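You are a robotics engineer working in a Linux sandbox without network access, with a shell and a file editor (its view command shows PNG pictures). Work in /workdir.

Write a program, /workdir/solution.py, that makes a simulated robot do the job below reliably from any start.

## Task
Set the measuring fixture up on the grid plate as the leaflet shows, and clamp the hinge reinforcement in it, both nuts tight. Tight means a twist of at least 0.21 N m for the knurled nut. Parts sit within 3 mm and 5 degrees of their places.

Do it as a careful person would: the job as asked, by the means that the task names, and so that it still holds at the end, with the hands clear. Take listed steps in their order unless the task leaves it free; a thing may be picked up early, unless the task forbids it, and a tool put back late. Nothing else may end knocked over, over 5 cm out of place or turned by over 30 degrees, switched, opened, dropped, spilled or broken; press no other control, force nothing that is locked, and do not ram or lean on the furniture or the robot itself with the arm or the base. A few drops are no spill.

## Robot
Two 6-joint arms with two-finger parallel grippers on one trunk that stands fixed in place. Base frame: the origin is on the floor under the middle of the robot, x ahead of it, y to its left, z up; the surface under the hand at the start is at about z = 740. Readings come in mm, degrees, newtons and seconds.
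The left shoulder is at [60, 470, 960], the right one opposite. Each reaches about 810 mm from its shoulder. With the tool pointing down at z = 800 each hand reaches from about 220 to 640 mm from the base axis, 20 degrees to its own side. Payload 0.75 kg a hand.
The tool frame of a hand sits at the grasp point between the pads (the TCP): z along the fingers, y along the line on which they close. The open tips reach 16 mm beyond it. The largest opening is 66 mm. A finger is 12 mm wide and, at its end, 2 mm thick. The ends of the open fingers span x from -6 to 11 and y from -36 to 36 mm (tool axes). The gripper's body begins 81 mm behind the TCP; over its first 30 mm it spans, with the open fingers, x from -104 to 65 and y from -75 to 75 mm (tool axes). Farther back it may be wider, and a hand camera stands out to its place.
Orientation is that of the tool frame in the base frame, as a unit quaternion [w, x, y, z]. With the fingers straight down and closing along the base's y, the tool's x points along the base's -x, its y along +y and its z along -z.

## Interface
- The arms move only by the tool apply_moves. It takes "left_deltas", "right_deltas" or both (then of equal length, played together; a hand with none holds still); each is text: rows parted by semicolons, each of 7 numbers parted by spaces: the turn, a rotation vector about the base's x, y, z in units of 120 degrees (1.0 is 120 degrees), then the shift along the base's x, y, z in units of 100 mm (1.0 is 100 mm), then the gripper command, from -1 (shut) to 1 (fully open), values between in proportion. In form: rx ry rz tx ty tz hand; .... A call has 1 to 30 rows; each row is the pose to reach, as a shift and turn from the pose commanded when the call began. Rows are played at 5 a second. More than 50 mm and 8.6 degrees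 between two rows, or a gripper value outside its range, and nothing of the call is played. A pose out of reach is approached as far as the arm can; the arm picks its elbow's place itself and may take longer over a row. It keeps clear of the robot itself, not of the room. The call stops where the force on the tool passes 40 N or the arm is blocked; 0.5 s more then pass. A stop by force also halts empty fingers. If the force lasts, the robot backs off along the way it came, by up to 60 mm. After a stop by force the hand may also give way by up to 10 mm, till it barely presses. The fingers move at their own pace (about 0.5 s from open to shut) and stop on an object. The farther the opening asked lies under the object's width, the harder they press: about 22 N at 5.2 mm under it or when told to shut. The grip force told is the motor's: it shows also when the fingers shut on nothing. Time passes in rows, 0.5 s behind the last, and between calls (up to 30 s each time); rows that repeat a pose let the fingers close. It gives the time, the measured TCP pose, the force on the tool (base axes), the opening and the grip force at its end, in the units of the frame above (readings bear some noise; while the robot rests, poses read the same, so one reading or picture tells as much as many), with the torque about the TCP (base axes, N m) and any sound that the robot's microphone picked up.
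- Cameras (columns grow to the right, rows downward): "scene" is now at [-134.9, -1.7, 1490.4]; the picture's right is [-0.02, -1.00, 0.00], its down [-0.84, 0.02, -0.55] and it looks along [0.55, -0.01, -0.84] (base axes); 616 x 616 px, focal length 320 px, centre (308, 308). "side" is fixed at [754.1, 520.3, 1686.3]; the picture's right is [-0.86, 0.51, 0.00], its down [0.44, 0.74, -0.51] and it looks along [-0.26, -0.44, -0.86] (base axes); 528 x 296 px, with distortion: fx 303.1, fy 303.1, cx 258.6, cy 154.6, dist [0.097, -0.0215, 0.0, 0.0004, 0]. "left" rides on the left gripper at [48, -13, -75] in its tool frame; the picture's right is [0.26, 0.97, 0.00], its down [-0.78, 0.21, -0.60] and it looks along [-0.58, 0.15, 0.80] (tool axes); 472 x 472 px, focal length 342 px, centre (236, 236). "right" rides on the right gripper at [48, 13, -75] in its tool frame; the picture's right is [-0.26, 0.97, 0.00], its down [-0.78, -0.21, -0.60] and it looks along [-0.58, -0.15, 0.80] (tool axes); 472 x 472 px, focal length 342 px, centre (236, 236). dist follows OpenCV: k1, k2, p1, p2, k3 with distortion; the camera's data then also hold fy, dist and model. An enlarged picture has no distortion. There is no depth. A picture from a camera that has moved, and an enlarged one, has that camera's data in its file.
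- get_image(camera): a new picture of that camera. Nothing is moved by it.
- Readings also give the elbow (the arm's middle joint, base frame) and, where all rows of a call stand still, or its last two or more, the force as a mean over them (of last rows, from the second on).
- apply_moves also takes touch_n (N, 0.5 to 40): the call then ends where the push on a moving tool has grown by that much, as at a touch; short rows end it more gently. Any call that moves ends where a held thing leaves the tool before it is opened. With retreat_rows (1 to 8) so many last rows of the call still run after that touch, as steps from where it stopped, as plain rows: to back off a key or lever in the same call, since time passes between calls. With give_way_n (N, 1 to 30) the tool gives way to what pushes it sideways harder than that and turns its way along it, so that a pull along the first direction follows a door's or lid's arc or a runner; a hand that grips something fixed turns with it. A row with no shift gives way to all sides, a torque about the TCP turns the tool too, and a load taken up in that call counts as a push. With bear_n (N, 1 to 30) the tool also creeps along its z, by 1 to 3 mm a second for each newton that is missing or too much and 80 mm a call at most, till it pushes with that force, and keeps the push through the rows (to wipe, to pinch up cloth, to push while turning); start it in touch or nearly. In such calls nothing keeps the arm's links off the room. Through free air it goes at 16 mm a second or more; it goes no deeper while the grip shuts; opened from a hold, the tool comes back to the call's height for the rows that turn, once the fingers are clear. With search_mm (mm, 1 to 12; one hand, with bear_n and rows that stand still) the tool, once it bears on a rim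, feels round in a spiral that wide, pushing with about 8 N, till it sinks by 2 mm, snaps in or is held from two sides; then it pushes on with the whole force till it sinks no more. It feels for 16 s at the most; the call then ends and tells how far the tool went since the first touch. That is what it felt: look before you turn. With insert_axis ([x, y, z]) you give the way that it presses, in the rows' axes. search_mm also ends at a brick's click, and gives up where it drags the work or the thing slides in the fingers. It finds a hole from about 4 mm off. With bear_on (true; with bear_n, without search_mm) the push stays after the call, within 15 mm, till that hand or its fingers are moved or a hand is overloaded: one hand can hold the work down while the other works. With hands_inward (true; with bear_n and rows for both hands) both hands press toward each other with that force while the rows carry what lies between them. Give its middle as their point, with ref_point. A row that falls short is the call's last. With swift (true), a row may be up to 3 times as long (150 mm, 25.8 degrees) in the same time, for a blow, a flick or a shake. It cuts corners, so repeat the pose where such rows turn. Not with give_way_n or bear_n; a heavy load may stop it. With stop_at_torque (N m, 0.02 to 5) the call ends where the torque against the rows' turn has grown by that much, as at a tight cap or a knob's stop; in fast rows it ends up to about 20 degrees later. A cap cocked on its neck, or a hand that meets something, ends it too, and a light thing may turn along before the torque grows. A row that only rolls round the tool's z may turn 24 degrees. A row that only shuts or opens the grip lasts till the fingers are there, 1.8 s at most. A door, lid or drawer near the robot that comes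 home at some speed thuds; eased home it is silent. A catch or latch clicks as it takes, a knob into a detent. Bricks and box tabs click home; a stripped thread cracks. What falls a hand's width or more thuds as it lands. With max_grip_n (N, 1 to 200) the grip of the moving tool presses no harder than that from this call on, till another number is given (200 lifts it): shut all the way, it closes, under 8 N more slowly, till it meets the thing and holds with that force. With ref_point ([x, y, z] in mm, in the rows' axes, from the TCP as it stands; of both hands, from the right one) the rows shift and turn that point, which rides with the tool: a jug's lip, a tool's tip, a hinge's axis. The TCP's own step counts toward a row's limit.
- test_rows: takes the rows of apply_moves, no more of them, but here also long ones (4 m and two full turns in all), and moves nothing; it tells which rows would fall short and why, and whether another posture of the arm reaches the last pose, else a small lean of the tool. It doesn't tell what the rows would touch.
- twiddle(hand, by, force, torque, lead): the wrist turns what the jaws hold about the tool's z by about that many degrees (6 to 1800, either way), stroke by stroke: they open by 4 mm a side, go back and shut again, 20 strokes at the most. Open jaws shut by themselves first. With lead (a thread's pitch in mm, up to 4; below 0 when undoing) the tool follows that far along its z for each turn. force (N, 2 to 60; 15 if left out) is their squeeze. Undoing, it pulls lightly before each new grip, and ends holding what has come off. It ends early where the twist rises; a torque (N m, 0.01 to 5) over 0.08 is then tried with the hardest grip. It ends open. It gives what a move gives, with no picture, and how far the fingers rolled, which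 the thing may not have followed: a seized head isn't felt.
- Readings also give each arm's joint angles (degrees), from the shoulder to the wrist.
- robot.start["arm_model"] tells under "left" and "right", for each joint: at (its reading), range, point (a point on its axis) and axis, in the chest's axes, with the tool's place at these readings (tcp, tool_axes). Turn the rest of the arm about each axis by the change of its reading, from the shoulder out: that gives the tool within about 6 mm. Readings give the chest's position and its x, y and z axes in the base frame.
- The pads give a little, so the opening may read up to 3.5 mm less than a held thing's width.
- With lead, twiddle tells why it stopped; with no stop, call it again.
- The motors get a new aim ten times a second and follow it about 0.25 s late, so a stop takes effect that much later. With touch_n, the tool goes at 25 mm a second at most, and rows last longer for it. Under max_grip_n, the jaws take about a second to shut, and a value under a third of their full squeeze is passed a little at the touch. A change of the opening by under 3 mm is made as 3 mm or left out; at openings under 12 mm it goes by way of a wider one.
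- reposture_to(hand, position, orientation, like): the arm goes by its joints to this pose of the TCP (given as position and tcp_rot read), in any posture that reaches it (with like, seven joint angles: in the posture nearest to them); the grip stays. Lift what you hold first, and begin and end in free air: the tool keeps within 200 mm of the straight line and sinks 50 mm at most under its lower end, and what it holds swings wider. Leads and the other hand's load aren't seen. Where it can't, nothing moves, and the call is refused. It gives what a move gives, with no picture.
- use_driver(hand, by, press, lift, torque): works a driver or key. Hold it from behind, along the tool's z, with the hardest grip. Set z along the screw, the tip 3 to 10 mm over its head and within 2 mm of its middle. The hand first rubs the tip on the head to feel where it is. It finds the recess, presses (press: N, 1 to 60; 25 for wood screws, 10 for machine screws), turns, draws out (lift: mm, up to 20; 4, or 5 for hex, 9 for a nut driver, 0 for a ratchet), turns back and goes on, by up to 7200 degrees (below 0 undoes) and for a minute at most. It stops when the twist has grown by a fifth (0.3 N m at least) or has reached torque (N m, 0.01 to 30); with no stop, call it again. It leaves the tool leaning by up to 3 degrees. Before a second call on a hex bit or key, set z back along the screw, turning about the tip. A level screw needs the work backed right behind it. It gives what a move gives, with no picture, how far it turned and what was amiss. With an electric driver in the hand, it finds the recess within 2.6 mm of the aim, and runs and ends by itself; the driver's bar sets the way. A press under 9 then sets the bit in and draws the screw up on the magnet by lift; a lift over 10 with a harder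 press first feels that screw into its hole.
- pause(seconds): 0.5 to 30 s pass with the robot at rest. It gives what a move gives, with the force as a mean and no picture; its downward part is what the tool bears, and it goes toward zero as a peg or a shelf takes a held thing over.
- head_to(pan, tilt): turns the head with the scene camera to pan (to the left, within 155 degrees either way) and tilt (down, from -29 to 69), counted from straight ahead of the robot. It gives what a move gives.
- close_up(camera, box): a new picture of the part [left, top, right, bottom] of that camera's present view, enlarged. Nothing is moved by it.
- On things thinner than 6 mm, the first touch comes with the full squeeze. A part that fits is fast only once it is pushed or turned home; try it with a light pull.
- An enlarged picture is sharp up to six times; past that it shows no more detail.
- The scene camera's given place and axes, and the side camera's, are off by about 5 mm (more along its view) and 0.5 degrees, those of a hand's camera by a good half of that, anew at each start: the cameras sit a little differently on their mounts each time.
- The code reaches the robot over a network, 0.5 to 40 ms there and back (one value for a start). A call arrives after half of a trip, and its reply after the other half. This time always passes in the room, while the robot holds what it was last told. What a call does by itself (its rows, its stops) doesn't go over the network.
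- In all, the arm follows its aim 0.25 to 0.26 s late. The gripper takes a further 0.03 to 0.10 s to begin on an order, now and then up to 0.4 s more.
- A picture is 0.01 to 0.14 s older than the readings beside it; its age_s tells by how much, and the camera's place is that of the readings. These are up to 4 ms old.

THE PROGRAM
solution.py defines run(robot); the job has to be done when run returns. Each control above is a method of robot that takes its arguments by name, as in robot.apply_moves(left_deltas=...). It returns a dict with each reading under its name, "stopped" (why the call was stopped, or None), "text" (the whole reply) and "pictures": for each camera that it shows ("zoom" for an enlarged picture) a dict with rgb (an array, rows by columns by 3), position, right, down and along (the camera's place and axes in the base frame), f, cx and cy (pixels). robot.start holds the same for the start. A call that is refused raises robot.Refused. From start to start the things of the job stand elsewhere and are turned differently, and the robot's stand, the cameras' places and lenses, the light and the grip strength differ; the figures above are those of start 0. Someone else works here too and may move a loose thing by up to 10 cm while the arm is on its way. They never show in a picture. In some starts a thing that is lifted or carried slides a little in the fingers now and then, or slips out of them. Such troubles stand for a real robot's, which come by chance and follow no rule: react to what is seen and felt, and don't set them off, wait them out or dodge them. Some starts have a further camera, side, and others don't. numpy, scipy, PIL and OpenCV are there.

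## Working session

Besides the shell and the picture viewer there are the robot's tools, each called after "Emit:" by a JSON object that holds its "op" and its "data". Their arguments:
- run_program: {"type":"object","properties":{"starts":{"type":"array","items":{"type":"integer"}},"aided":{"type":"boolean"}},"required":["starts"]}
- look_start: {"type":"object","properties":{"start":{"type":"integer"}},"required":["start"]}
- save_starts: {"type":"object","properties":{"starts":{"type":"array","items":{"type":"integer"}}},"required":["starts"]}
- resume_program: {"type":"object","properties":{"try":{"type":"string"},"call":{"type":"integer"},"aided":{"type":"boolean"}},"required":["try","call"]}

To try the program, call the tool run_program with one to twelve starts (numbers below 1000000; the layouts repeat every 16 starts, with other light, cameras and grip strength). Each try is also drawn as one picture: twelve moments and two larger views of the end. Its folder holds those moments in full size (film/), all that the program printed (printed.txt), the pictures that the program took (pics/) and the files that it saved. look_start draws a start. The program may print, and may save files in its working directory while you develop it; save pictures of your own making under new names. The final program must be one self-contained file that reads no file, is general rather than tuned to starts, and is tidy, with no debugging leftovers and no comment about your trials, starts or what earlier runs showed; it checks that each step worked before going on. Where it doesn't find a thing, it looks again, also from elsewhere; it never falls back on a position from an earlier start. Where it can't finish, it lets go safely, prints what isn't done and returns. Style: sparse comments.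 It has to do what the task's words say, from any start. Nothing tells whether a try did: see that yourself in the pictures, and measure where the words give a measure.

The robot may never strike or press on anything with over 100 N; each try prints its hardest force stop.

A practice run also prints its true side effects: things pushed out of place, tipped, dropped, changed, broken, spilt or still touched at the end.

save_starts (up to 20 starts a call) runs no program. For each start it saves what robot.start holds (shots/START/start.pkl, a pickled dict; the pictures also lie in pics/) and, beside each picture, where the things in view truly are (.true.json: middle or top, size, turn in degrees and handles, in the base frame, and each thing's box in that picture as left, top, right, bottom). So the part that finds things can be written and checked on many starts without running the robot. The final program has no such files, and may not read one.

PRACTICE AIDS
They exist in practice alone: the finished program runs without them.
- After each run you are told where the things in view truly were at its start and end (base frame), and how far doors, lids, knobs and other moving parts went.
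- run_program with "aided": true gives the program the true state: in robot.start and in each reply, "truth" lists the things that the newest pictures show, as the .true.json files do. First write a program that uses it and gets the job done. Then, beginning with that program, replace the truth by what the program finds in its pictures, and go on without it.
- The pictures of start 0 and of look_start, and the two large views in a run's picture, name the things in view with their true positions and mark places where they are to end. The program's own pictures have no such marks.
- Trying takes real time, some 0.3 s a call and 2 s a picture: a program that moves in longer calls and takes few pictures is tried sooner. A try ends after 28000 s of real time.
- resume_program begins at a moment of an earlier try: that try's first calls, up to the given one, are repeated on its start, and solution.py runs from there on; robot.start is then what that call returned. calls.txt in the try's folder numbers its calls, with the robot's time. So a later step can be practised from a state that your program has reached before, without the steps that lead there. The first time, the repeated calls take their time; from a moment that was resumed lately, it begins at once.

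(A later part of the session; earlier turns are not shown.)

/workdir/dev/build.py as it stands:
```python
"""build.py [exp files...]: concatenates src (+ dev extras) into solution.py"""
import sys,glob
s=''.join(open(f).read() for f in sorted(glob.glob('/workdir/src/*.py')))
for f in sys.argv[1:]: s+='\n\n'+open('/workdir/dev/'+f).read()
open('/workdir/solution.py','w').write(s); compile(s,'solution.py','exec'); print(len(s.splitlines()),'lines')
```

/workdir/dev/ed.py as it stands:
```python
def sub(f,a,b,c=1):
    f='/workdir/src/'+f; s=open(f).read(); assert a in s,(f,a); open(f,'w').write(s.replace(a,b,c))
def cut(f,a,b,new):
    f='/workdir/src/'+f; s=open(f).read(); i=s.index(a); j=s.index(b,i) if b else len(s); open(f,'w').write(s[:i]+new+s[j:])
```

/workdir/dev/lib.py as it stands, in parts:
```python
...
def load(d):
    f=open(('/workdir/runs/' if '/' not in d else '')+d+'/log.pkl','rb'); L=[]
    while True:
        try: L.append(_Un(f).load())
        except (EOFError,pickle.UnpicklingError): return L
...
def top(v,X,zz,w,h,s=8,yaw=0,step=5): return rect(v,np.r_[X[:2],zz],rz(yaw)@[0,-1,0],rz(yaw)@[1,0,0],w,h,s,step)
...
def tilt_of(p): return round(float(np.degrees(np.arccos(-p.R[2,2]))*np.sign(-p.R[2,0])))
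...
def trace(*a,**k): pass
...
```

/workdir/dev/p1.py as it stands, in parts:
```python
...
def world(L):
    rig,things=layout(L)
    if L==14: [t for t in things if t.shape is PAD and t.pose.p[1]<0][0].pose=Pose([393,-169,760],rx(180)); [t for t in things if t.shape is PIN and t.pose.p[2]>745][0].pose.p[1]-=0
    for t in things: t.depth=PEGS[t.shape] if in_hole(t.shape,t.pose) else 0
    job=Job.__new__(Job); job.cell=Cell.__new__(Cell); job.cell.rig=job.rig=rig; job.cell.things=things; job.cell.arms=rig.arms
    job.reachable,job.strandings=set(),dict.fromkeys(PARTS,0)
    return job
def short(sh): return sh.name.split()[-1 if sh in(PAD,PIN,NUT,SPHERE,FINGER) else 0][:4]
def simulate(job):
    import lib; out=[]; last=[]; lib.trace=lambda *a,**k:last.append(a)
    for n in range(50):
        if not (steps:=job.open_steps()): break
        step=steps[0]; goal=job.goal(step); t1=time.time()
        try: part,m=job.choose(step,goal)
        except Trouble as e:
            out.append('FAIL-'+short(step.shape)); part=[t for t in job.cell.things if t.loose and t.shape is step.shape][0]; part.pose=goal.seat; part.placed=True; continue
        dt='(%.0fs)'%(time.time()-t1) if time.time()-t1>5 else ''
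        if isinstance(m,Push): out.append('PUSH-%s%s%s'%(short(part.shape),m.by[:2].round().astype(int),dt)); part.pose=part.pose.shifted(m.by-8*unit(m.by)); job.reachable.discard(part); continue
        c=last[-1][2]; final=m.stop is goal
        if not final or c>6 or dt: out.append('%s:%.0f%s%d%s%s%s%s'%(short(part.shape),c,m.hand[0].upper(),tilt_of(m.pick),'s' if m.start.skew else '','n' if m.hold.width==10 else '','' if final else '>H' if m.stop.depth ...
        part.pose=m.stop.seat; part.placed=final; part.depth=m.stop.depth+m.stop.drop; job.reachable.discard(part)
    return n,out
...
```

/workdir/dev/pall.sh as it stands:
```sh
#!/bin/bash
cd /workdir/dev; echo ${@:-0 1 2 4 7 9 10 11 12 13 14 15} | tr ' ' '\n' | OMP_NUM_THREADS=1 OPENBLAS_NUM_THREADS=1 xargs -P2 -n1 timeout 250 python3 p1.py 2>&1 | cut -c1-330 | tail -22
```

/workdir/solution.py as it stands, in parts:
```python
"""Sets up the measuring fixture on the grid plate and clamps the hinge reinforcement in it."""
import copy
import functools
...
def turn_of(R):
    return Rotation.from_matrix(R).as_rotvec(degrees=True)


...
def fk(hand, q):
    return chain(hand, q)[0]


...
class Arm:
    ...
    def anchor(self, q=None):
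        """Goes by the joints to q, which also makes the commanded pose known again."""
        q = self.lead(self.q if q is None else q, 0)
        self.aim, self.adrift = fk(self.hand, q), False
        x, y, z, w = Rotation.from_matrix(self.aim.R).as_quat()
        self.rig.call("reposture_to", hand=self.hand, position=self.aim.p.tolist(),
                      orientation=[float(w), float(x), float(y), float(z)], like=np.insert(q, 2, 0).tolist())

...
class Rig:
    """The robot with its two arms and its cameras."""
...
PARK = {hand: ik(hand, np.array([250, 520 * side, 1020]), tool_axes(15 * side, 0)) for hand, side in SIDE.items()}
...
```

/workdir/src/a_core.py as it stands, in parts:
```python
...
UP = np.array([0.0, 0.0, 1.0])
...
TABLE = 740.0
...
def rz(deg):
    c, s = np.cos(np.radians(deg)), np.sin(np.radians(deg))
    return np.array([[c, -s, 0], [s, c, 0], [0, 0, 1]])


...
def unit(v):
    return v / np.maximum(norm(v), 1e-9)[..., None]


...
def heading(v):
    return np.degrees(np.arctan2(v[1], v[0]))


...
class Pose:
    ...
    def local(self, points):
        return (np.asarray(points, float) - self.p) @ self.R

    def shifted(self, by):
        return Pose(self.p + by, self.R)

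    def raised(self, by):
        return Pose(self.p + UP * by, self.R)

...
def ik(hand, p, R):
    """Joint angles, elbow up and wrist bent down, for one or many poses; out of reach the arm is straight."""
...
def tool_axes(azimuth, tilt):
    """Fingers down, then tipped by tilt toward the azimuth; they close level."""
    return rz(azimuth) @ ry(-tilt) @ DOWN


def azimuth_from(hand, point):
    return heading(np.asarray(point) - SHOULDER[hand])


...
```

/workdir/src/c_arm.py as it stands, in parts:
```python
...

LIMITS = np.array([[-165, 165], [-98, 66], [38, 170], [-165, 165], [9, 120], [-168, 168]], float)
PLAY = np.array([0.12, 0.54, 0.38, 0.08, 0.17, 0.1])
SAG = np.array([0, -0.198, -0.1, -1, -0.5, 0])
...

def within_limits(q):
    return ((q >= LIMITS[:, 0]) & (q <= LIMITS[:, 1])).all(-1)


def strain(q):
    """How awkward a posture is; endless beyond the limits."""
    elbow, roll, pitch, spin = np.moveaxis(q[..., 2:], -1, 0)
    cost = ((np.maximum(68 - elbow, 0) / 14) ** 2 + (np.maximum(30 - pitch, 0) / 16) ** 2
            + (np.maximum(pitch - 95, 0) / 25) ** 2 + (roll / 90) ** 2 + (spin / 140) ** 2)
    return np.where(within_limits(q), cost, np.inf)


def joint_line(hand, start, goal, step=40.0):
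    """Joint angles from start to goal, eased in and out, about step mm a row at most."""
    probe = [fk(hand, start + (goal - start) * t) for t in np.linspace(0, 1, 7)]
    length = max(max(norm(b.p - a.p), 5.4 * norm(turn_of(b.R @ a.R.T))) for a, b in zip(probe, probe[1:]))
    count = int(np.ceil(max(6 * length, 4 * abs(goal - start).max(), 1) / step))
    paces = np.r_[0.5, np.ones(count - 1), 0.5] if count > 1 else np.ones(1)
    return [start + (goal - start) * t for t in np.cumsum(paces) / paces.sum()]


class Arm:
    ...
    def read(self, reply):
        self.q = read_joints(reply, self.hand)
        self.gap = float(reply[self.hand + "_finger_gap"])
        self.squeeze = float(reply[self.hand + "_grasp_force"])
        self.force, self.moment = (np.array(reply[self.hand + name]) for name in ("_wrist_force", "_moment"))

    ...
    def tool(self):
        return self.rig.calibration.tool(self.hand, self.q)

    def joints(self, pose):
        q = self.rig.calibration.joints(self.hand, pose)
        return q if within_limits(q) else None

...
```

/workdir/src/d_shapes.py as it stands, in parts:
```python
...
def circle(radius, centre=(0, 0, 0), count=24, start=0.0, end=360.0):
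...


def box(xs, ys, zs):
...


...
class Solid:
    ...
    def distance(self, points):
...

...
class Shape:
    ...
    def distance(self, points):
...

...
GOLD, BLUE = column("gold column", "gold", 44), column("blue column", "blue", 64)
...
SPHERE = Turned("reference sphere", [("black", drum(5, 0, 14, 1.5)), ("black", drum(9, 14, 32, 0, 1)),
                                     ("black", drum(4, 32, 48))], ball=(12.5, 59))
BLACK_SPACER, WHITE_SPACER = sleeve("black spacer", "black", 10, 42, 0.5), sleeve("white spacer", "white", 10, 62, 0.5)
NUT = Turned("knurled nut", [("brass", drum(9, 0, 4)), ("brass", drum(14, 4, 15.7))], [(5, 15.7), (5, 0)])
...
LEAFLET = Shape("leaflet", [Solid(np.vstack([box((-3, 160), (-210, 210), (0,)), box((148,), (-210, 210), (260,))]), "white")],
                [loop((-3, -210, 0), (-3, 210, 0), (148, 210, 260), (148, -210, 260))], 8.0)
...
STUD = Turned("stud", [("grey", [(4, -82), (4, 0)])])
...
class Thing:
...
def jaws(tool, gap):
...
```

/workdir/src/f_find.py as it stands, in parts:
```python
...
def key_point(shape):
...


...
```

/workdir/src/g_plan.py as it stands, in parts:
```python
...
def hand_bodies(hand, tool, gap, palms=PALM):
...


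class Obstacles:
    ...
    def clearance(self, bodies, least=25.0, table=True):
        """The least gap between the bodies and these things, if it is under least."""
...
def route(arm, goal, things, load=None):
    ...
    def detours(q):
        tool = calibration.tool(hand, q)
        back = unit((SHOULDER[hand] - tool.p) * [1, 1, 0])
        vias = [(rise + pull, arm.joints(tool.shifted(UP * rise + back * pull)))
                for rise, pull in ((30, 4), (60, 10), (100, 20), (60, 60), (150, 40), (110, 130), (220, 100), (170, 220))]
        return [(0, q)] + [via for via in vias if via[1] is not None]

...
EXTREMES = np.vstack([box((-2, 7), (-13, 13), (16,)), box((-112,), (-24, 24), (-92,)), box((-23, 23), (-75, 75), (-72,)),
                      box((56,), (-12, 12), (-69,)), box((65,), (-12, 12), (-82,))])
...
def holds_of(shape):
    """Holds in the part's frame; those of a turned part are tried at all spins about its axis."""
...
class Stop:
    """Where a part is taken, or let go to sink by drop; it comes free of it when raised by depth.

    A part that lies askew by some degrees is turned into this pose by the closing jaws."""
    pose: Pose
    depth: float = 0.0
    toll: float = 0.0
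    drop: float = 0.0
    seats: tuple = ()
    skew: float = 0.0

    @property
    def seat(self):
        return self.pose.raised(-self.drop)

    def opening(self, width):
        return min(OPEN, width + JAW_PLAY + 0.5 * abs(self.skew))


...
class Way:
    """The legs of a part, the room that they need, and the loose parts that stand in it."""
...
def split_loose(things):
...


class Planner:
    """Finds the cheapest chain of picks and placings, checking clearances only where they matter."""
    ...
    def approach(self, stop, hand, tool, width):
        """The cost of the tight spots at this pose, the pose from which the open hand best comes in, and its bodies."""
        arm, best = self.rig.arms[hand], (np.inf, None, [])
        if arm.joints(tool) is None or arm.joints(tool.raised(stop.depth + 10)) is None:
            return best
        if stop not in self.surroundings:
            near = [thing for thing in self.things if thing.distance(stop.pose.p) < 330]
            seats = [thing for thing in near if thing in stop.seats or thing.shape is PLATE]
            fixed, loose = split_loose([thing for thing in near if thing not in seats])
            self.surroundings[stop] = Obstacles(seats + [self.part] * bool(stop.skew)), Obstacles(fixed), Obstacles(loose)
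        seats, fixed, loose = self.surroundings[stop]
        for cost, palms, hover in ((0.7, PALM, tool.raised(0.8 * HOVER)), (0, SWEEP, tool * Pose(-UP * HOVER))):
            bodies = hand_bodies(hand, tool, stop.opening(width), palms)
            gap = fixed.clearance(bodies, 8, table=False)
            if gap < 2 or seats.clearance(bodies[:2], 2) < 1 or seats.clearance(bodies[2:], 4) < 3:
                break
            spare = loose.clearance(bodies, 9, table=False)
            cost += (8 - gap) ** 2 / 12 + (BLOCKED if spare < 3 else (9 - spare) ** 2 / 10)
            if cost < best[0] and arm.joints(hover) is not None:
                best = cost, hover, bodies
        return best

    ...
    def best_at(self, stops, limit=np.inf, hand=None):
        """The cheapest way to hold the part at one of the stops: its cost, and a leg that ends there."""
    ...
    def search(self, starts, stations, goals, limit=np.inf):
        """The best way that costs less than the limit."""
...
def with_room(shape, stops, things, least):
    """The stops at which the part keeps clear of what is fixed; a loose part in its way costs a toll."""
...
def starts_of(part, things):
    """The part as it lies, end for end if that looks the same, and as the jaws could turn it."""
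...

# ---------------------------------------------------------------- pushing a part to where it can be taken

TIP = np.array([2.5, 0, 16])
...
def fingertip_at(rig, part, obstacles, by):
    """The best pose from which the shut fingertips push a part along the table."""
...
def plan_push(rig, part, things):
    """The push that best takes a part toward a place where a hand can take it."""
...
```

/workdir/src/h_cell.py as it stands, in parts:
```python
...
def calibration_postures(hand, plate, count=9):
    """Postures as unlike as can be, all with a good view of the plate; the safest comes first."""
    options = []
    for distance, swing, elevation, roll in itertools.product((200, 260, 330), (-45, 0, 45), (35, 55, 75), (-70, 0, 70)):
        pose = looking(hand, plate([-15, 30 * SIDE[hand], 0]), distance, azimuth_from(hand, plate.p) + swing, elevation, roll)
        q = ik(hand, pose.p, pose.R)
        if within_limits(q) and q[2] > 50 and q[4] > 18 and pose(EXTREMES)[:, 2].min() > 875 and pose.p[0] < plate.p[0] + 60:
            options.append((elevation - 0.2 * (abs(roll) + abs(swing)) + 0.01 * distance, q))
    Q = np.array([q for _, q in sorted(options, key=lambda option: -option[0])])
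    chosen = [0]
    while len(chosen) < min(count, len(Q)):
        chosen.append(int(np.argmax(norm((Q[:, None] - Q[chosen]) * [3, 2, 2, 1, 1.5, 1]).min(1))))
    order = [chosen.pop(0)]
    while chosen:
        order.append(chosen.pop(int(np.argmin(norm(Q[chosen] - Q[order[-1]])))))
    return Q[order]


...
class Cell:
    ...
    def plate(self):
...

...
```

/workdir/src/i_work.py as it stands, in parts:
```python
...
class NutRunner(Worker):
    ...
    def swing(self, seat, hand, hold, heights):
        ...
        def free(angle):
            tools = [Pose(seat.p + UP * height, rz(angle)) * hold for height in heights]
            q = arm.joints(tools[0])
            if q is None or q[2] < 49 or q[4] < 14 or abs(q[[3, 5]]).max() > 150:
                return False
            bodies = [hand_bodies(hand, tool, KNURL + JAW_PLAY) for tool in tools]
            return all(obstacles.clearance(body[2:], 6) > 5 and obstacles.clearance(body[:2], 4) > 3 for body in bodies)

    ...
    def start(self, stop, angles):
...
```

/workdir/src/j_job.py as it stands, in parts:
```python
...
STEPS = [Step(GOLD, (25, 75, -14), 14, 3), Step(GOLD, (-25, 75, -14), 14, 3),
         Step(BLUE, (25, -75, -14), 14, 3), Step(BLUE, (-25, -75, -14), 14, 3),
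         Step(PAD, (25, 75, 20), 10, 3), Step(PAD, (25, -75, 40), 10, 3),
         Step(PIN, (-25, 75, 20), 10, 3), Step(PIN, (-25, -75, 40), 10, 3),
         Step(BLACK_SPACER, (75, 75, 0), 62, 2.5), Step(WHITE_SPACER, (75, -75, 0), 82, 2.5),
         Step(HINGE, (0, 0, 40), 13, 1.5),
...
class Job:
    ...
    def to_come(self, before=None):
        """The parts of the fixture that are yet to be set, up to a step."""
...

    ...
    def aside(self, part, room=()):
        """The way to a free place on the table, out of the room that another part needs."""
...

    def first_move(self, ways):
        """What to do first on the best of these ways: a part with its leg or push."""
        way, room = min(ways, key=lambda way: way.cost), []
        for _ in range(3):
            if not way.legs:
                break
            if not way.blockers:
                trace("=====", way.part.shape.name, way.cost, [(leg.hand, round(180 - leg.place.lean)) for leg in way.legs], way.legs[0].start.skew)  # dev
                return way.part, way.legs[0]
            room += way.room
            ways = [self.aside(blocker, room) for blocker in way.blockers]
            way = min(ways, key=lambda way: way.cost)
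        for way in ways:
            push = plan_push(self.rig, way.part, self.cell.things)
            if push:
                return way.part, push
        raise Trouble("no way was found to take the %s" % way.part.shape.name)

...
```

View /workdir/tmp/a.png

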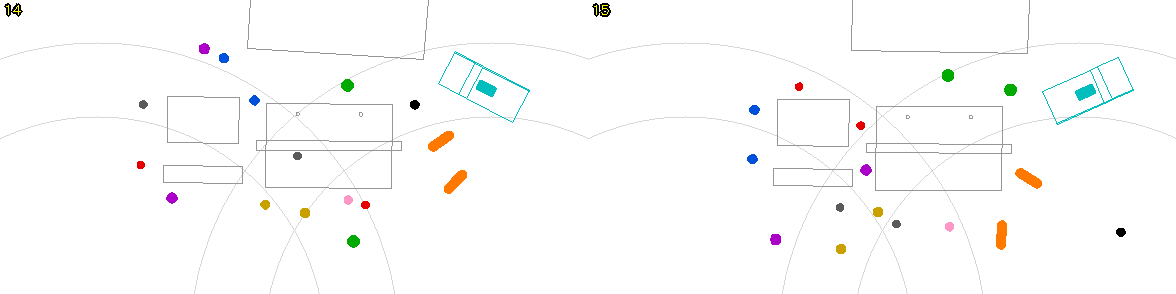

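```bash
cd /workdir/dev; cat > p3.py <<'E'
from p1 import *
for L in map(int,sys.argv[1:]):
    job=world(L); things=job.cell.things; rig=job.rig
    fixed,loose=split_loose(things)
    print(L,'plate',job.cell.plate.p,job.cell.plate.yaw)
    for part in loose:
        if part.shape is NUT:
            last=[s for s in STEPS if s.shape is NUT][-1]
            r=[Planner(rig,part,th).best_at(starts_of(part,th),30)[0] for th in (fixed,fixed+job.to_come(last),things)]
            print(' nut',part.pose.p,job.cell.plate.local(part.pose.p),r)
            if r[1]>14:
                w=job.aside(part); print(w.cost,len(w.legs))
                t=time.time(); print(plan_push(rig,part,things),time.time()-t)
E
python3 p3.py 14 15
```

```text
14 plate [534.09 -82.38 760.  ] -0.2874499381093382
 nut [ 306.96 -140.53  740.01] [-226.83  -59.29  -19.99] [np.float64(0.5566149246347194), np.float64(0.5566149246347194), np.float64(0.5566149246347194)]
 nut [ 677.47 -126.23  740.01] [143.6  -43.13 -19.99] [inf, inf, inf]
inf 0
None 5.891912221908569
15 plate [ 527.22 -134.78  760.  ] -0.2650594062656325
 nut [ 701.27 -155.72  740.01] [174.15 -20.13 -19.99] [inf, inf, inf]
inf 0
None 9.011183977127075
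 nut [ 667.03 -304.41  739.99] [ 140.59 -168.98  -20.01] [np.float64(0.9340690221864351), np.float64(0.9340690221864351), np.float64(0.9340690221864351)]
```

```bash
cd /workdir/dev; cat > p4.py <<'E'
from p1 import *
from collections import Counter
for L in map(int,sys.argv[1:]):
    job=world(L); things=job.cell.things; rig=job.rig
    part=[t for t in things if t.shape is NUT and t.pose.p[0]>670][0]
    others=[t for t in things if t is not part]; shape=NUT
    obstacles, planner = Obstacles(others), Planner(rig, part, things, holds_of(part.shape)[::2])
    for way in circle(1,count=18)[1:]:
        row=[]
        for d in range(20,170,20):
            moved=part.pose.shifted(way*d)
            if obstacles.clearance([Thing(shape,moved)],7,table=False)<6: break
            row.append(planner.best_at([Stop(moved)],9)[0])
        p=fingertip_at(rig,part,obstacles,way*30)
        print(L,round(heading(way)),np.round(row,1),p and (round(p.cost,1),round(180-p.tool.lean),round(heading(p.tool.R[:,2])),p.tool.R[:,1].round(2)))
E
python3 p4.py 14 15; grep -n "def ik" -A32 ../src/a_core.py | head -60; grep -n "def tool_axes" -A6 ../src/a_core.py
```

```text
14 20 [inf inf] None
14 40 [inf inf inf] None
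14 60 [inf inf inf inf inf inf] None
14 80 [inf inf inf inf inf inf inf inf] None
14 100 [inf inf inf inf inf inf] None
14 120 [inf inf] None
14 140 [inf] None
14 160 [inf] None
14 180 [inf] None
14 -160 [inf] None
14 -140 [inf] None
14 -120 [inf inf] None
14 -100 [inf 5.3 5.2 2.8 2.4 2.4 1.4] None
14 -80 [inf inf 2.6 2.4 2.  2.  2.  1.9] None
14 -60 [inf inf inf 3.3] None
14 -40 [inf inf inf] None
14 -20 [inf inf] None
14 0 [inf inf] None
15 20 [inf inf] None
15 40 [inf inf] None
15 60 [inf inf inf] None
15 80 [inf inf inf inf inf inf inf inf] None
15 100 [inf inf inf inf inf inf inf inf] None
15 120 [inf 4.9 4.7 inf inf] None
15 140 [4.5 4.6 5.1] None
15 160 [4.9 4.7] None
15 180 [4.8 5.8] None
15 -160 [5.1 inf] None
15 -140 [4.8 inf inf] None
15 -120 [6.  6.  4.7 4.7 7.5] None
15 -100 [inf 5.9 4.7 2.4 1.9] None
15 -80 [inf inf 4.6 2.7 2.6 2.3 2.2 2.2] None
15 -60 [inf 6.9 inf] None
15 -40 [inf inf] None
15 -20 [inf] None
15 0 [inf] None
147:def ik(hand, p, R):
148-    """Joint angles, elbow up and wrist bent down, for one or many poses; out of reach the arm is straight."""
149-    s, w = SIDE[hand], p - HAND * R[..., 2] - SHOULDER[hand]
150-    a, offset = norm(UPPER_ARM), np.arctan2(UPPER_ARM[0], UPPER_ARM[2])
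151-    c = np.clip(((w * w).sum(-1) - a * a - FOREARM ** 2) / (2 * a * FOREARM), -1, 1)
152-    q1, q3 = np.arctan2(w[..., 1], w[..., 0]), np.arccos(c) + offset
153-    q2 = np.arctan2(norm(w[..., :2]), w[..., 2]) - np.arctan2(FOREARM * np.sqrt(1 - c * c), a + FOREARM * c) - offset
154-    rise = q2 + q3
155-    forward = np.stack([np.cos(q1) * np.sin(rise), np.sin(q1) * np.sin(rise), np.cos(rise)], -1)
156-    aside = np.stack([-np.sin(q1), np.cos(q1), 0 * q1], -1)
157-    M = np.stack([forward, aside, np.cross(forward, aside)], -2) @ R @ FLANGE.T
158-    return np.degrees(np.stack([-s * q1, q2, q3, -s * np.arctan2(M[..., 1, 0], -M[..., 2, 0]),
159-                                np.arccos(np.clip(M[..., 0, 0], -1, 1)), -s * np.arctan2(M[..., 0, 1], M[..., 0, 2])], -1))
160-
161-
162-def jacobian(hand, q):
163-    """Shift (mm) and turn (degrees) of the tool for one degree of each joint."""
164-    tool, points, axes = chain(hand, q)
165-    return np.vstack([np.radians(np.cross(axes, tool.p - points)).T, axes.T])
166-
167-
168-def gravity_torques(hand, q):
169-    tool, points, axes = chain(hand, q)
170-    base, elbow, wrist = points[0], points[2], points[4]
171-    x, z = tool.R[:, 0], tool.R[:, 2]
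172-    centres = np.array([base + 0.73 * (elbow - base), elbow + 0.35 * (wrist - elbow),
173-                        elbow + 0.84 * (wrist - elbow), wrist + 47 * z,
174-                        wrist + 95 * z - 34 * x, wrist + 150 * z])
175-    masses = np.array([0.79, 0.32, 0.41, 0.115, 0.42, 0.17])
176-    carried = np.array([1, 2, 3, 4, 5, 5])[None, :] >= np.arange(6)[:, None]
177-    levers = ((centres[None] - points[:, None]) * (carried * masses)[..., None]).sum(1)
178-    return (np.cross(levers, -0.00981 * UP) * axes).sum(1)
179-
196:def tool_axes(azimuth, tilt):
197-    """Fingers down, then tipped by tilt toward the azimuth; they close level."""
198-    return rz(azimuth) @ ry(-tilt) @ DOWN
199-
200-
201-def azimuth_from(hand, point):
202-    return heading(np.asarray(point) - SHOULDER[hand])
```

```bash
cd /workdir/dev; grep -n "^HAND\|^UPPER_ARM\|^SHOULDER\|^CAMERA\|^FOREARM\|HAND =" ../src/a_core.py; cat > p5.py <<'E'
from p1 import *
rng=np.random.default_rng(0)
for L in map(int,sys.argv[1:]):
    job=world(L); things=job.cell.things; rig=job.rig
    part=[t for t in things if t.shape is NUT and t.pose.p[0]>670][0]
    others=[t for t in things if t is not part and t.distance(part.pose.p)<300]
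    ob=Obstacles(others); c=part.pose(key_point(NUT)); hand='right'
    print(L,[(t.shape.name,t.pose.p.round()) for t in others if t.shape in (STUD,LEAFLET)])
    for mode in ('grasp',-80,-100,-130,180):
        N=60000
        az=azimuth_from(hand,c)+rng.uniform(-70,70,N); ti=rng.uniform(15,75,N); ro=rng.uniform(-180,180,N)
        R=np.array([tool_axes(a,t)@rz(r) for a,t,r in zip(az,ti,ro)])
        if mode=='grasp':
            p=c-R@np.array([2.5,0,11]); gap=40
            ok=abs(R[:,2,1])<.45
        else:
            way=rz(mode)[:,0]; p=c-way*22-R@TIP; p[:,2]=TABLE+4-(R[:,2]@box((-2,7),(-2.5,2.5),(16,)).T).min(1); gap=0; ok=np.ones(N,bool)
        q=ik(hand,p,R); ok&=within_limits(q)&((R[:,2]@EXTREMES[4:].T).min(1)+p[:,2]>TABLE+3)
        idx=np.flatnonzero(ok)[:1500]; res=[]
        for k in idx:
            b=hand_bodies(hand,Pose(p[k],R[k]),gap)
            res.append((ob.clearance(b,20,table=False),Obstacles([part]).clearance(b,5,table=False),k))
        res.sort(reverse=True)
        print(' ',mode,ok.sum())
        for cl,c2,k in [r for r in res if r[1]>0][:3]: print('    clear %.1f own %.1f az %.0f tilt %.0f roll %.0f side %.2f'%(cl,c2,az[k]-azimuth_from(hand,c),ti[k],ro[k],R[k,2,1]),q[k].round(),'%.1f'%strain(q[k]))
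E
python3 p5.py 14 15
```

```text
118:SHOULDER = {h: np.array([60.0, 470.0 * s, 960.0]) for h, s in SIDE.items()}
119:UPPER_ARM, FOREARM, HAND = np.array([59.55, 0.0, 300.0]), 300.0, 199.74
121:CAMERA = {h: Pose([48.0, -12.6 * s, -74.6],
14 [('stud', array([609.,  -8., 822.])), ('stud', array([ 609., -158.,  842.])), ('leaflet', array([755., -98., 740.]))]
  grasp 1172
    clear -0.1 own 4.5 az -7 tilt 42 roll -157 side -0.26 [  31.   64.   52.  -17.   22. -135.] 2.5
    clear -0.2 own 4.4 az -10 tilt 44 roll 22 side 0.26 [ 32.  64.  52. -25.  21.  55.] 1.8
    clear -0.2 own 4.1 az 6 tilt 43 roll 38 side 0.42 [27. 64. 52. 14. 21. 19.] 1.6
  -80 2317
    clear -0.1 own 0.5 az -12 tilt 45 roll -98 side -0.70 [ 35.  66.  51. -32.  23. -56.] 2.0
    clear -0.1 own 0.4 az -5 tilt 49 roll 12 side 0.16 [ 33.  63.  57. -30.  13.  46.] 2.0
    clear -0.2 own 0.1 az -13 tilt 47 roll 80 side 0.72 [ 35.  65.  53. -41.  21. 132.] 2.5
  -100 1109
  -130 176
  180 335
15 [('stud', array([603., -60., 822.])), ('stud', array([ 602., -210.,  842.])), ('leaflet', array([ 761., -136.,  740.]))]
  grasp 518
    clear -0.1 own 4.6 az -9 tilt 48 roll -26 side -0.33 [ 29.  65.  53. -31.  17.  11.] 2.0
    clear -0.1 own 4.3 az -17 tilt 54 roll 26 side 0.36 [ 31.  66.  56. -71.  19. 109.] 2.5
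    clear -0.1 own 5.0 az 16 tilt 53 roll -12 side -0.16 [ 21.  66.  55.  64.  18. -87.] 2.3
  -80 1175
    clear 6.1 own 0.4 az -7 tilt 47 roll -24 side -0.30 [ 30.  66.  50. -24.  20.   6.] 2.1
    clear 4.9 own 1.6 az -10 tilt 48 roll 7 side 0.09 [ 31.  66.  50. -34.  20.  49.] 2.2
    clear 4.8 own 0.1 az -3 tilt 46 roll -19 side -0.23 [ 29.  66.  50. -14.  20.  -1.] 2.2
  -100 157
  -130 0
  180 0
```

```bash
cd /workdir; python3 -c "
import pickle
s=pickle.load(open('shots/14/start.pkl','rb'))
m=s['arm_model']['right']
print(m if not isinstance(m,dict) else {k:v for k,v in m.items()})
" | cut -c1-1500; ls shots/14/pics; grep -l "out of reach" runs/*/trace.txt | head; grep -h "out of reach" runs/*/trace.txt | head
```

```text
{'at': [53.09, 22.75, 0.0, 70.84, 0.01, 87.12, 52.9], 'range': [[-175.0, 175.0], [-104.0, 70.0], [0.0, 0.0], [2.0, 178.0], [-175.0, 175.0], [-105.0, 126.0], [-175.0, 175.0]], 'point': [[60.0, -470.0, -48.1], [60.0, -470.0, 0.0], [60.0, -470.0, 0.0], [162.6, -333.3, 253.6], [282.5, -173.7, 241.1], [342.4, -93.9, 234.9], [341.7, -94.9, 130.1]], 'axis': [[0.0, 0.0, 1.0], [-0.7996, 0.6005, 0.0], [0.0, 0.0, 0.0], [-0.7996, 0.6005, 0.0], [0.5993, 0.7981, -0.0626], [-0.7996, 0.6005, 0.0001], [-0.0075, -0.0098, -0.9999]], 'slides': [False, False, False, False, False, False, False], 'tcp': [341.0, -95.9, 35.1], 'tool_axes': [[-1.0, -0.0026, 0.0068], [-0.0026, 0.9999, -0.0098], [-0.0067, -0.0098, -0.9999]]}
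000_left.json
000_left.png
000_left.true.json
000_right.json
000_right.png
000_right.true.json
000_scene.json
000_scene.png
000_scene.true.json
000_side.json
000_side.png
000_side.true.json
```

View /workdir/shots/14/pics/000_scene.png

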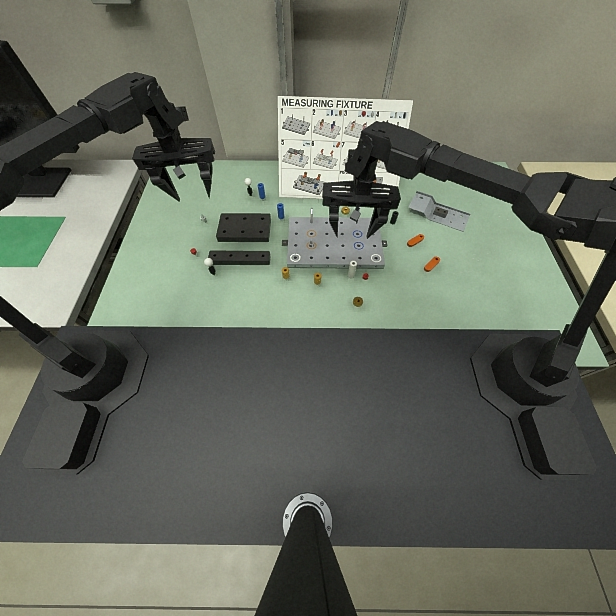

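```bash
cd /workdir/dev; sed -i 's/^rng=.*/rng=np.random.default_rng(0); LIMITS[1,1]=69.3; LIMITS[4,0]=7/' p5.py; sed -i 's/^for L in map/LIMITS[1,1]=69.3\nfor L in map/' p3.py p4.py; python3 p5.py 14 15; python3 p3.py 14 15
cat > x13.py <<'E'
def run(robot):
    rig=Rig(robot); arm=rig.arms['right']; arm.anchor(PARK['right'])
    for q in ([-10,66,42,0,15,0],[-10,67,42,0,15,0],[-10,68,42,0,15,0],[-10,69,42,0,15,0],[-10,69.5,42,0,15,0],[-10,69.9,42,0,15,0],[-10,71,42,0,15,0],[-10,60,35,0,15,0],[-10,60,30,0,15,0],[-10,60,24,0,15,0],[-10,60,18,0,15,0]):
        pose=fk('right',np.array(q,float))
        text=" ".join(f"{v:.6f}" for v in (*turn_of(pose.R @ arm.aim.R.T) / 120, *(pose.p - arm.aim.p) / 100, 1))
        print(q,pose.p.round(),robot.test_rows(right_deltas=text)['text'][:230])
E
cd ..; python3 dev/build.py x13.py; sed -i 's/^import copy/def trace(*a,**k): pass\nimport copy/' solution.py; grep -n "def trace" solution.py
```

```text
14 [('stud', array([609.,  -8., 822.])), ('stud', array([ 609., -158.,  842.])), ('leaflet', array([755., -98., 740.]))]
  grasp 2409
    clear -0.0 own 4.6 az -11 tilt 35 roll -158 side -0.21 [  31.   69.   39.  -12.   38. -138.] 5.3
    clear -0.0 own 4.0 az 29 tilt 49 roll 34 side 0.43 [ 21.  69.  46.  52.  34. -38.] 3.0
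    clear -0.1 own 4.5 az -7 tilt 42 roll -157 side -0.26 [  31.   64.   52.  -17.   22. -135.] 2.5
  -80 4773
    clear 1.7 own 0.5 az -13 tilt 41 roll -98 side -0.65 [ 35.  68.  44. -23.  31. -64.] 3.3
    clear 1.5 own 0.4 az -13 tilt 39 roll -94 side -0.63 [ 34.  69.  41. -21.  34. -62.] 4.0
    clear 0.6 own 0.8 az -17 tilt 41 roll -115 side -0.59 [ 36.  69.  41. -28.  35. -73.] 4.0
  -100 3254
    clear -0.4 own 0.1 az -23 tilt 54 roll 10 side 0.14 [ 38.  68.  50. -66.  27.  92.] 2.7
    clear -1.2 own 0.2 az -24 tilt 53 roll 14 side 0.19 [ 38.  69.  47. -62.  30.  93.] 3.1
    clear -1.5 own 0.3 az -24 tilt 58 roll 9 side 0.14 [ 38.  69.  51. -78.  29. 104.] 2.8
  -130 2027
  180 2282
15 [('stud', array([603., -60., 822.])), ('stud', array([ 602., -210.,  842.])), ('leaflet', array([ 761., -136.,  740.]))]
  grasp 1557
    clear 8.9 own 5.0 az -11 tilt 40 roll -17 side -0.19 [ 29.  69.  41. -16.  32.   7.] 3.8
    clear 8.6 own 5.0 az -10 tilt 40 roll -13 side -0.14 [ 28.  69.  41. -15.  32.   9.] 3.8
    clear 8.5 own 5.0 az -8 tilt 39 roll -15 side -0.16 [ 28.  69.  41. -12.  32.   3.] 3.8
  -80 3360
    clear 12.2 own 1.6 az -11 tilt 42 roll -18 side -0.21 [ 31.  69.  42. -21.  30.  12.] 3.5
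    clear 12.1 own 0.4 az -10 tilt 41 roll -29 side -0.32 [ 31.  69.  41. -18.  31.  -2.] 3.9
    clear 11.1 own 0.7 az -7 tilt 41 roll -19 side -0.21 [ 30.  68.  42. -15.  30.   2.] 3.5
  -100 1997
    clear -1.6 own 0.0 az -19 tilt 52 roll 12 side 0.16 [ 33.  69.  46. -53.  26.  79.] 3.2
    clear -3.7 own 0.0 az -19 tilt 54 roll 11 side 0.15 [ 34.  69.  48. -61.  25.  86.] 3.0
    clear -8.3 own 0.2 az -20 tilt 55 roll -9 side -0.13 [ 34.  69.  48. -66.  25.  71.] 2.8
  -130 910
  180 1041
14 plate [534.09 -82.38 760.  ] -0.2874499381093382
 nut [ 306.96 -140.53  740.01] [-226.83  -59.29  -19.99] [np.float64(0.5566149246347194), np.float64(0.5566149246347194), np.float64(0.5566149246347194)]
 nut [ 677.47 -126.23  740.01] [143.6  -43.13 -19.99] [inf, inf, inf]
inf 0
None 11.74665093421936
15 plate [ 527.22 -134.78  760.  ] -0.2650594062656325
 nut [ 701.27 -155.72  740.01] [174.15 -20.13 -19.99] [np.float64(5.128971612131264), np.float64(5.128971612131264), np.float64(5.128971612131264)]
 nut [ 667.03 -304.41  739.99] [ 140.59 -168.98  -20.01] [np.float64(0.9340690221864351), np.float64(0.9340690221864351), np.float64(0.9340690221864351)]
2218 lines
2:def trace(*a,**k): pass
```

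Emit:
{"op": "run_program", "data": {"starts": [14]}}

```text
start 14: the program ran to its end; ended at 2 s after 12 calls; force stops 0; side effects: none; picture: runs/026_start14/film.png
truly, at the start (base frame, mm): short gold column middle [389.0, 71.0, 762.0], turned -16.0 degrees; locating pin middle [626.0, 363.0, 757.0], turned 68.0 degrees; short gold column middle [370.0, -23.0, 762.0], turned -18.0 degrees; rest pad middle [482.0, 368.0, 750.0], turned -165.0 degrees; tall blue column middle [737.0, 171.0, 772.0], turned 93.0 degrees; locating pin middle [506.0, -5.0, 766.0], turned -172.0 degrees; tall blue column middle [637.0, 98.0, 772.0], turned -27.0 degrees; rest pad middle [395.0, -170.0, 750.0], turned 34.0 degrees; reference sphere middle [760.0, 218.0, 776.0], turned 102.0 degrees; reference sphere middle [403.0, 294.0, 776.0], turned -69.0 degrees; hinge reinforcement middle [671.0, -448.0, 755.0], turned 62.0 degrees; short black spacer middle [628.0, -284.0, 761.0], turned 110.0 degrees; clamp finger middle [445.0, -381.0, 745.0], turned -135.0 degrees; long white spacer middle [401.0, -126.0, 771.0], turned 61.0 degrees; clamp finger middle [542.0, -347.0, 745.0], turned -145.0 degrees; knurled nut middle [303.0, -139.0, 748.0], turned -90.0 degrees
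truly, at the end (base frame, mm): short gold column middle [389.0, 71.0, 762.0], turned -16.0 degrees; locating pin middle [626.0, 363.0, 757.0], turned 68.0 degrees; short gold column middle [370.0, -23.0, 762.0], turned -18.0 degrees; rest pad middle [482.0, 368.0, 750.0], turned -165.0 degrees; tall blue column middle [737.0, 171.0, 772.0], turned 93.0 degrees; tall blue column middle [637.0, 98.0, 772.0], turned -27.0 degrees; rest pad middle [395.0, -170.0, 750.0], turned 34.0 degrees; reference sphere middle [760.0, 218.0, 776.0], turned 102.0 degrees; reference sphere middle [403.0, 294.0, 776.0], turned -69.0 degrees; hinge reinforcement middle [671.0, -448.0, 755.0], turned 62.0 degrees; short black spacer middle [628.0, -284.0, 761.0], turned 110.0 degrees; clamp finger middle [445.0, -381.0, 745.0], turned -135.0 degrees; long white spacer middle [401.0, -126.0, 771.0], turned 61.0 degrees; clamp finger middle [542.0, -347.0, 745.0], turned -145.0 degrees; knurled nut middle [303.0, -139.0, 748.0], turned -90.0 degrees; knurled nut middle [674.0, -123.0, 748.0], turned -121.0 degrees
[-10, 66, 42, 0, 15, 0] [ 800. -600.  826.] every row is in reach
[-10, 67, 42, 0, 15, 0] [ 797. -600.  813.] every row is in reach
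[-10, 68, 42, 0, 15, 0] [ 795. -600.  800.] every row is in reach
[-10, 69, 42, 0, 15, 0] [ 792. -599.  787.] every row is in reach
[-10, 69.5, 42, 0, 15, 0] [ 790. -599.  781.] every row is in reach
[-10, 69.9, 42, 0, 15, 0] [ 789. -599.  775.] every row is in reach
[-10, 71, 42, 0, 15, 0] [ 785. -598.  761.] right hand would fall short: row 1 (row 1: joint 2 at its end (1 is at the shoulder); short by 4.0 mm and 0.0 degrees; no clear posture reaches the last pose from here)
[-10, 60, 35, 0, 15, 0] [ 824. -605.  964.] every row is in reach
[-10, 60, 30, 0, 15, 0] [ 831. -606. 1007.] every row is in reach
[-10, 60, 24, 0, 15, 0] [ 833. -606. 1059.] every row is in reach
[-10, 60, 18, 0, 15, 0] [ 831. -606. 1110.] every row is in reach
```

```bash
cd /workdir/dev; sed -i '/^LIMITS\[1,1\]/d' p3.py p4.py; cat > e1.py <<'E'
from ed import *
sub('c_arm.py','''LIMITS = np.array([[-165, 165], [-98, 66], [38, 170], [-165, 165], [9, 120], [-168, 168]], float)
''','''LIMITS = np.array([[-170, 170], [-100, 69.7], [34, 172], [-170, 170], [6, 123], [-172, 172]])
SPARE = np.array([3, 0.8, 4, 5, 3, 4])
''')
cut('c_arm.py','def within_limits','def joint_line','''def within_limits(q, spare=0):
    return ((q >= LIMITS[:, 0] + spare) & (q <= LIMITS[:, 1] - spare)).all(-1)


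def strain(q):
    """How awkward a posture is; endless beyond the limits."""
    shoulder, elbow, roll, pitch, spin = np.moveaxis(q[..., 1:], -1, 0)
    cost = ((np.maximum(shoulder - 64, 0) / 4) ** 2 + (np.maximum(68 - elbow, 0) / 14) ** 2 + (roll / 90) ** 2
            + (np.maximum(30 - pitch, 0) / 16) ** 2 + (np.maximum(pitch - 95, 0) / 25) ** 2 + (spin / 140) ** 2)
    return np.where(within_limits(q), cost, np.inf)


''')
sub('c_arm.py','''    def joints(self, pose):
        q = self.rig.calibration.joints(self.hand, pose)
        return q if within_limits(q) else None''','''    def joints(self, pose, spare=0):
        q = self.rig.calibration.joints(self.hand, pose)
        return q if within_limits(q, spare) else None''')
sub('h_cell.py','if within_limits(q) and q[2] > 50 and q[4] > 18','if within_limits(q, 4 * SPARE) and q[4] > 18')
sub('g_plan.py','arm.joints(tool.shifted(UP * rise + back * pull)))','arm.joints(tool.shifted(UP * rise + back * pull), SPARE))')
sub('g_plan.py','''    A part that lies askew by some degrees is turned into this pose by the closing jaws."""''','''    A part that lies askew by some degrees is turned into this pose by the closing jaws.
    With shove, the part is not let go here but moved on by that much, to push another one."""''')
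sub('g_plan.py','''    skew: float = 0.0

''','''    skew: float = 0.0
    shove: np.ndarray = None
    shoved: Thing = None

''')
sub('g_plan.py','''        if arm.joints(tool) is None or arm.joints(tool.raised(stop.depth + 10)) is None:
            return best
''','''        tools = [tool.shifted(stop.shove * t) for t in (0, 0.33, 0.67, 1)] if stop.shoved else [tool]
        if any(arm.joints(pose, SPARE) is None for pose in tools + [tool.raised(stop.depth + 16)]):
            return best
''')
sub('g_plan.py','bodies = hand_bodies(hand, tool, stop.opening(width), palms)','bodies = [body for pose in tools for body in hand_bodies(hand, pose, stop.opening(width), palms)]')
sub('g_plan.py','if cost < best[0] and arm.joints(hover) is not None','if cost < best[0] and arm.joints(hover, SPARE) is not None')
cut('g_plan.py','# ---------------------------------------------------------------- pushing',None,'''def shoves(rig, part, things):
    """Shifts along the table that take a part to where a hand can take it, the best first."""
    obstacles, found = Obstacles([thing for thing in things if thing is not part]), []
    planner, least = Planner(rig, part, things, holds_of(part.shape)[::2]), min(6, obstacles.clearance([part], table=False) - 1)
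    for way in circle(1, count=18)[1:]:
        for distance in range(20, 170, 20):
            moved = part.pose.shifted(way * distance)
            if obstacles.clearance([Thing(part.shape, moved)], 7, table=False) < least or moved.p[0] > 850:
                break
            found.append((planner.best_at([Stop(moved)], 6)[0] + distance / 60, way * min(distance, 60)))
    return sorted((shove for shove in found if np.isfinite(shove[0])), key=lambda shove: shove[0])[:12]


def plan_shove(rig, part, things):
    """The best way to push a part that no hand can take, with a tall part held by its top."""
    best, points, shifts = Way(np.inf, part), part.pose(part.shape.skin), shoves(rig, part, things)
    centre = part.pose(key_point(part.shape)) * [1, 1, 0] + UP * (TABLE + 4)
    for pusher in things:
        if pusher.loose and pusher is not part and pusher.shape in (WHITE_SPACER, BLUE, SPHERE):
            goals = []
            for cost, by in shifts:
                behind = points[abs((points - centre) @ np.cross(UP, unit(by))) < 11]
                start = centre + unit(by) * (((behind - centre) @ unit(by)).min() - 17)
                goals.append(Stop(Pose(start), toll=cost, shove=by + 7 * unit(by), shoved=part))
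            goals = with_room(pusher.shape, goals, [thing for thing in things if thing not in (part, pusher)], 4)
            way = Planner(rig, pusher, things).search(starts_of(pusher, things), [], goals, best.cost)
            best = way if way.legs and not way.blockers else best
    return best
''')
sub('j_job.py','''        for way in ways:
            push = plan_push(self.rig, way.part, self.cell.things)
            if push:
                return way.part, push
''','''        for stuck in ways:
            way = plan_shove(self.rig, stuck.part, self.cell.things)
            if way.legs:
                trace("===== shove", stuck.part.shape.name, way.cost, way.part.shape.name, way.legs[0].stop.shove)  # dev
                return way.part, way.legs[0]
''')
sub('j_job.py','a part with its leg or push','a part and its leg')
sub('i_work.py','q = arm.joints(tools[0])','q = arm.joints(tools[0], SPARE)')
E
python3 e1.py; python3 - <<'E'
s=open('/workdir/dev/p1.py').read()
a=s.index("        if isinstance(m,Push)"); b=s.index("        c=last")
s=s[:a]+"        if m.stop.shoved: out.append('SHOVE-%s by %s %.1f tilt %d %s%s'%(short(m.stop.shoved.shape),short(part.shape),last[-1][2],tilt_of(m.place),m.stop.shove[:2].round().astype(int),dt)); m.stop.shoved.pose=m.stop.shoved.pose.shifted(m.stop.shove-7*unit(m.stop.shove)); continue\n"+s[b:]
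open('/workdir/dev/p1.py','w').write(s)
E
./pall.sh
```

```text
0 20 moves 14s gold:2L40(7s) blue:5L25>H blac:8R10>T fing:10R10>T
1 20 moves 17s gold:1L0(7s) hing:9R40>T(7s) fing:8R-10>T nut:7R0>T
2 19 moves 17s gold:4L40(7s) blac:6R20>T hing:7R15>T(7s) fing:8R55
4 21 moves 19s gold:0L15(9s) pin:7L25 blac:5R10>T whit:6L50 hing:11R-40s>T(5s) fing:7R-5>T fing:7R55 nut:6R0>T
7 18 moves 8s gold:5L50(6s) pad:9L35>H
9 21 moves 18s gold:2L-35(7s) blue:6L15>H blue:8L55 pad:9L35>H pin:9L50 hing:10R-45>T(5s) fing:9R0>T fing:6R-35 sphe:6L-60
10 22 moves 17s gold:0L15(6s) blue:14L32>L hing:13R45s>T(5s) fing:7R-5>T fing:11R0>T fing:6R55 nut:6R5>T
12 20 moves 18s gold:2L40(7s) pad:8L20>H hing:8R20>T fing:9R10>T nut:7R55 sphe:6L50
11 20 moves 25s gold:5L50(8s) blue:21R36>L pad:8L5>T hing:8R39>T(5s) fing:6R-40s sphe:7L55
13 19 moves 15s gold:0L15(7s) hing:7R15>T fing:8R50s nut:6R0>T
15 20 moves 14s gold:1R30(8s) blue:6L35>H blue:6L35>H pad:7L45 pad:10L35>H nut:7R40
14 24 moves 29s SHOVE-nut by whit 9.6 tilt 40 [ 34 -58](16s) pin:8R30>T blue:7L40>H blue:12L50>H pad:19R55>L hing:7R20>T fing:7R50 nut:7R60 sphe:13L55>H
```

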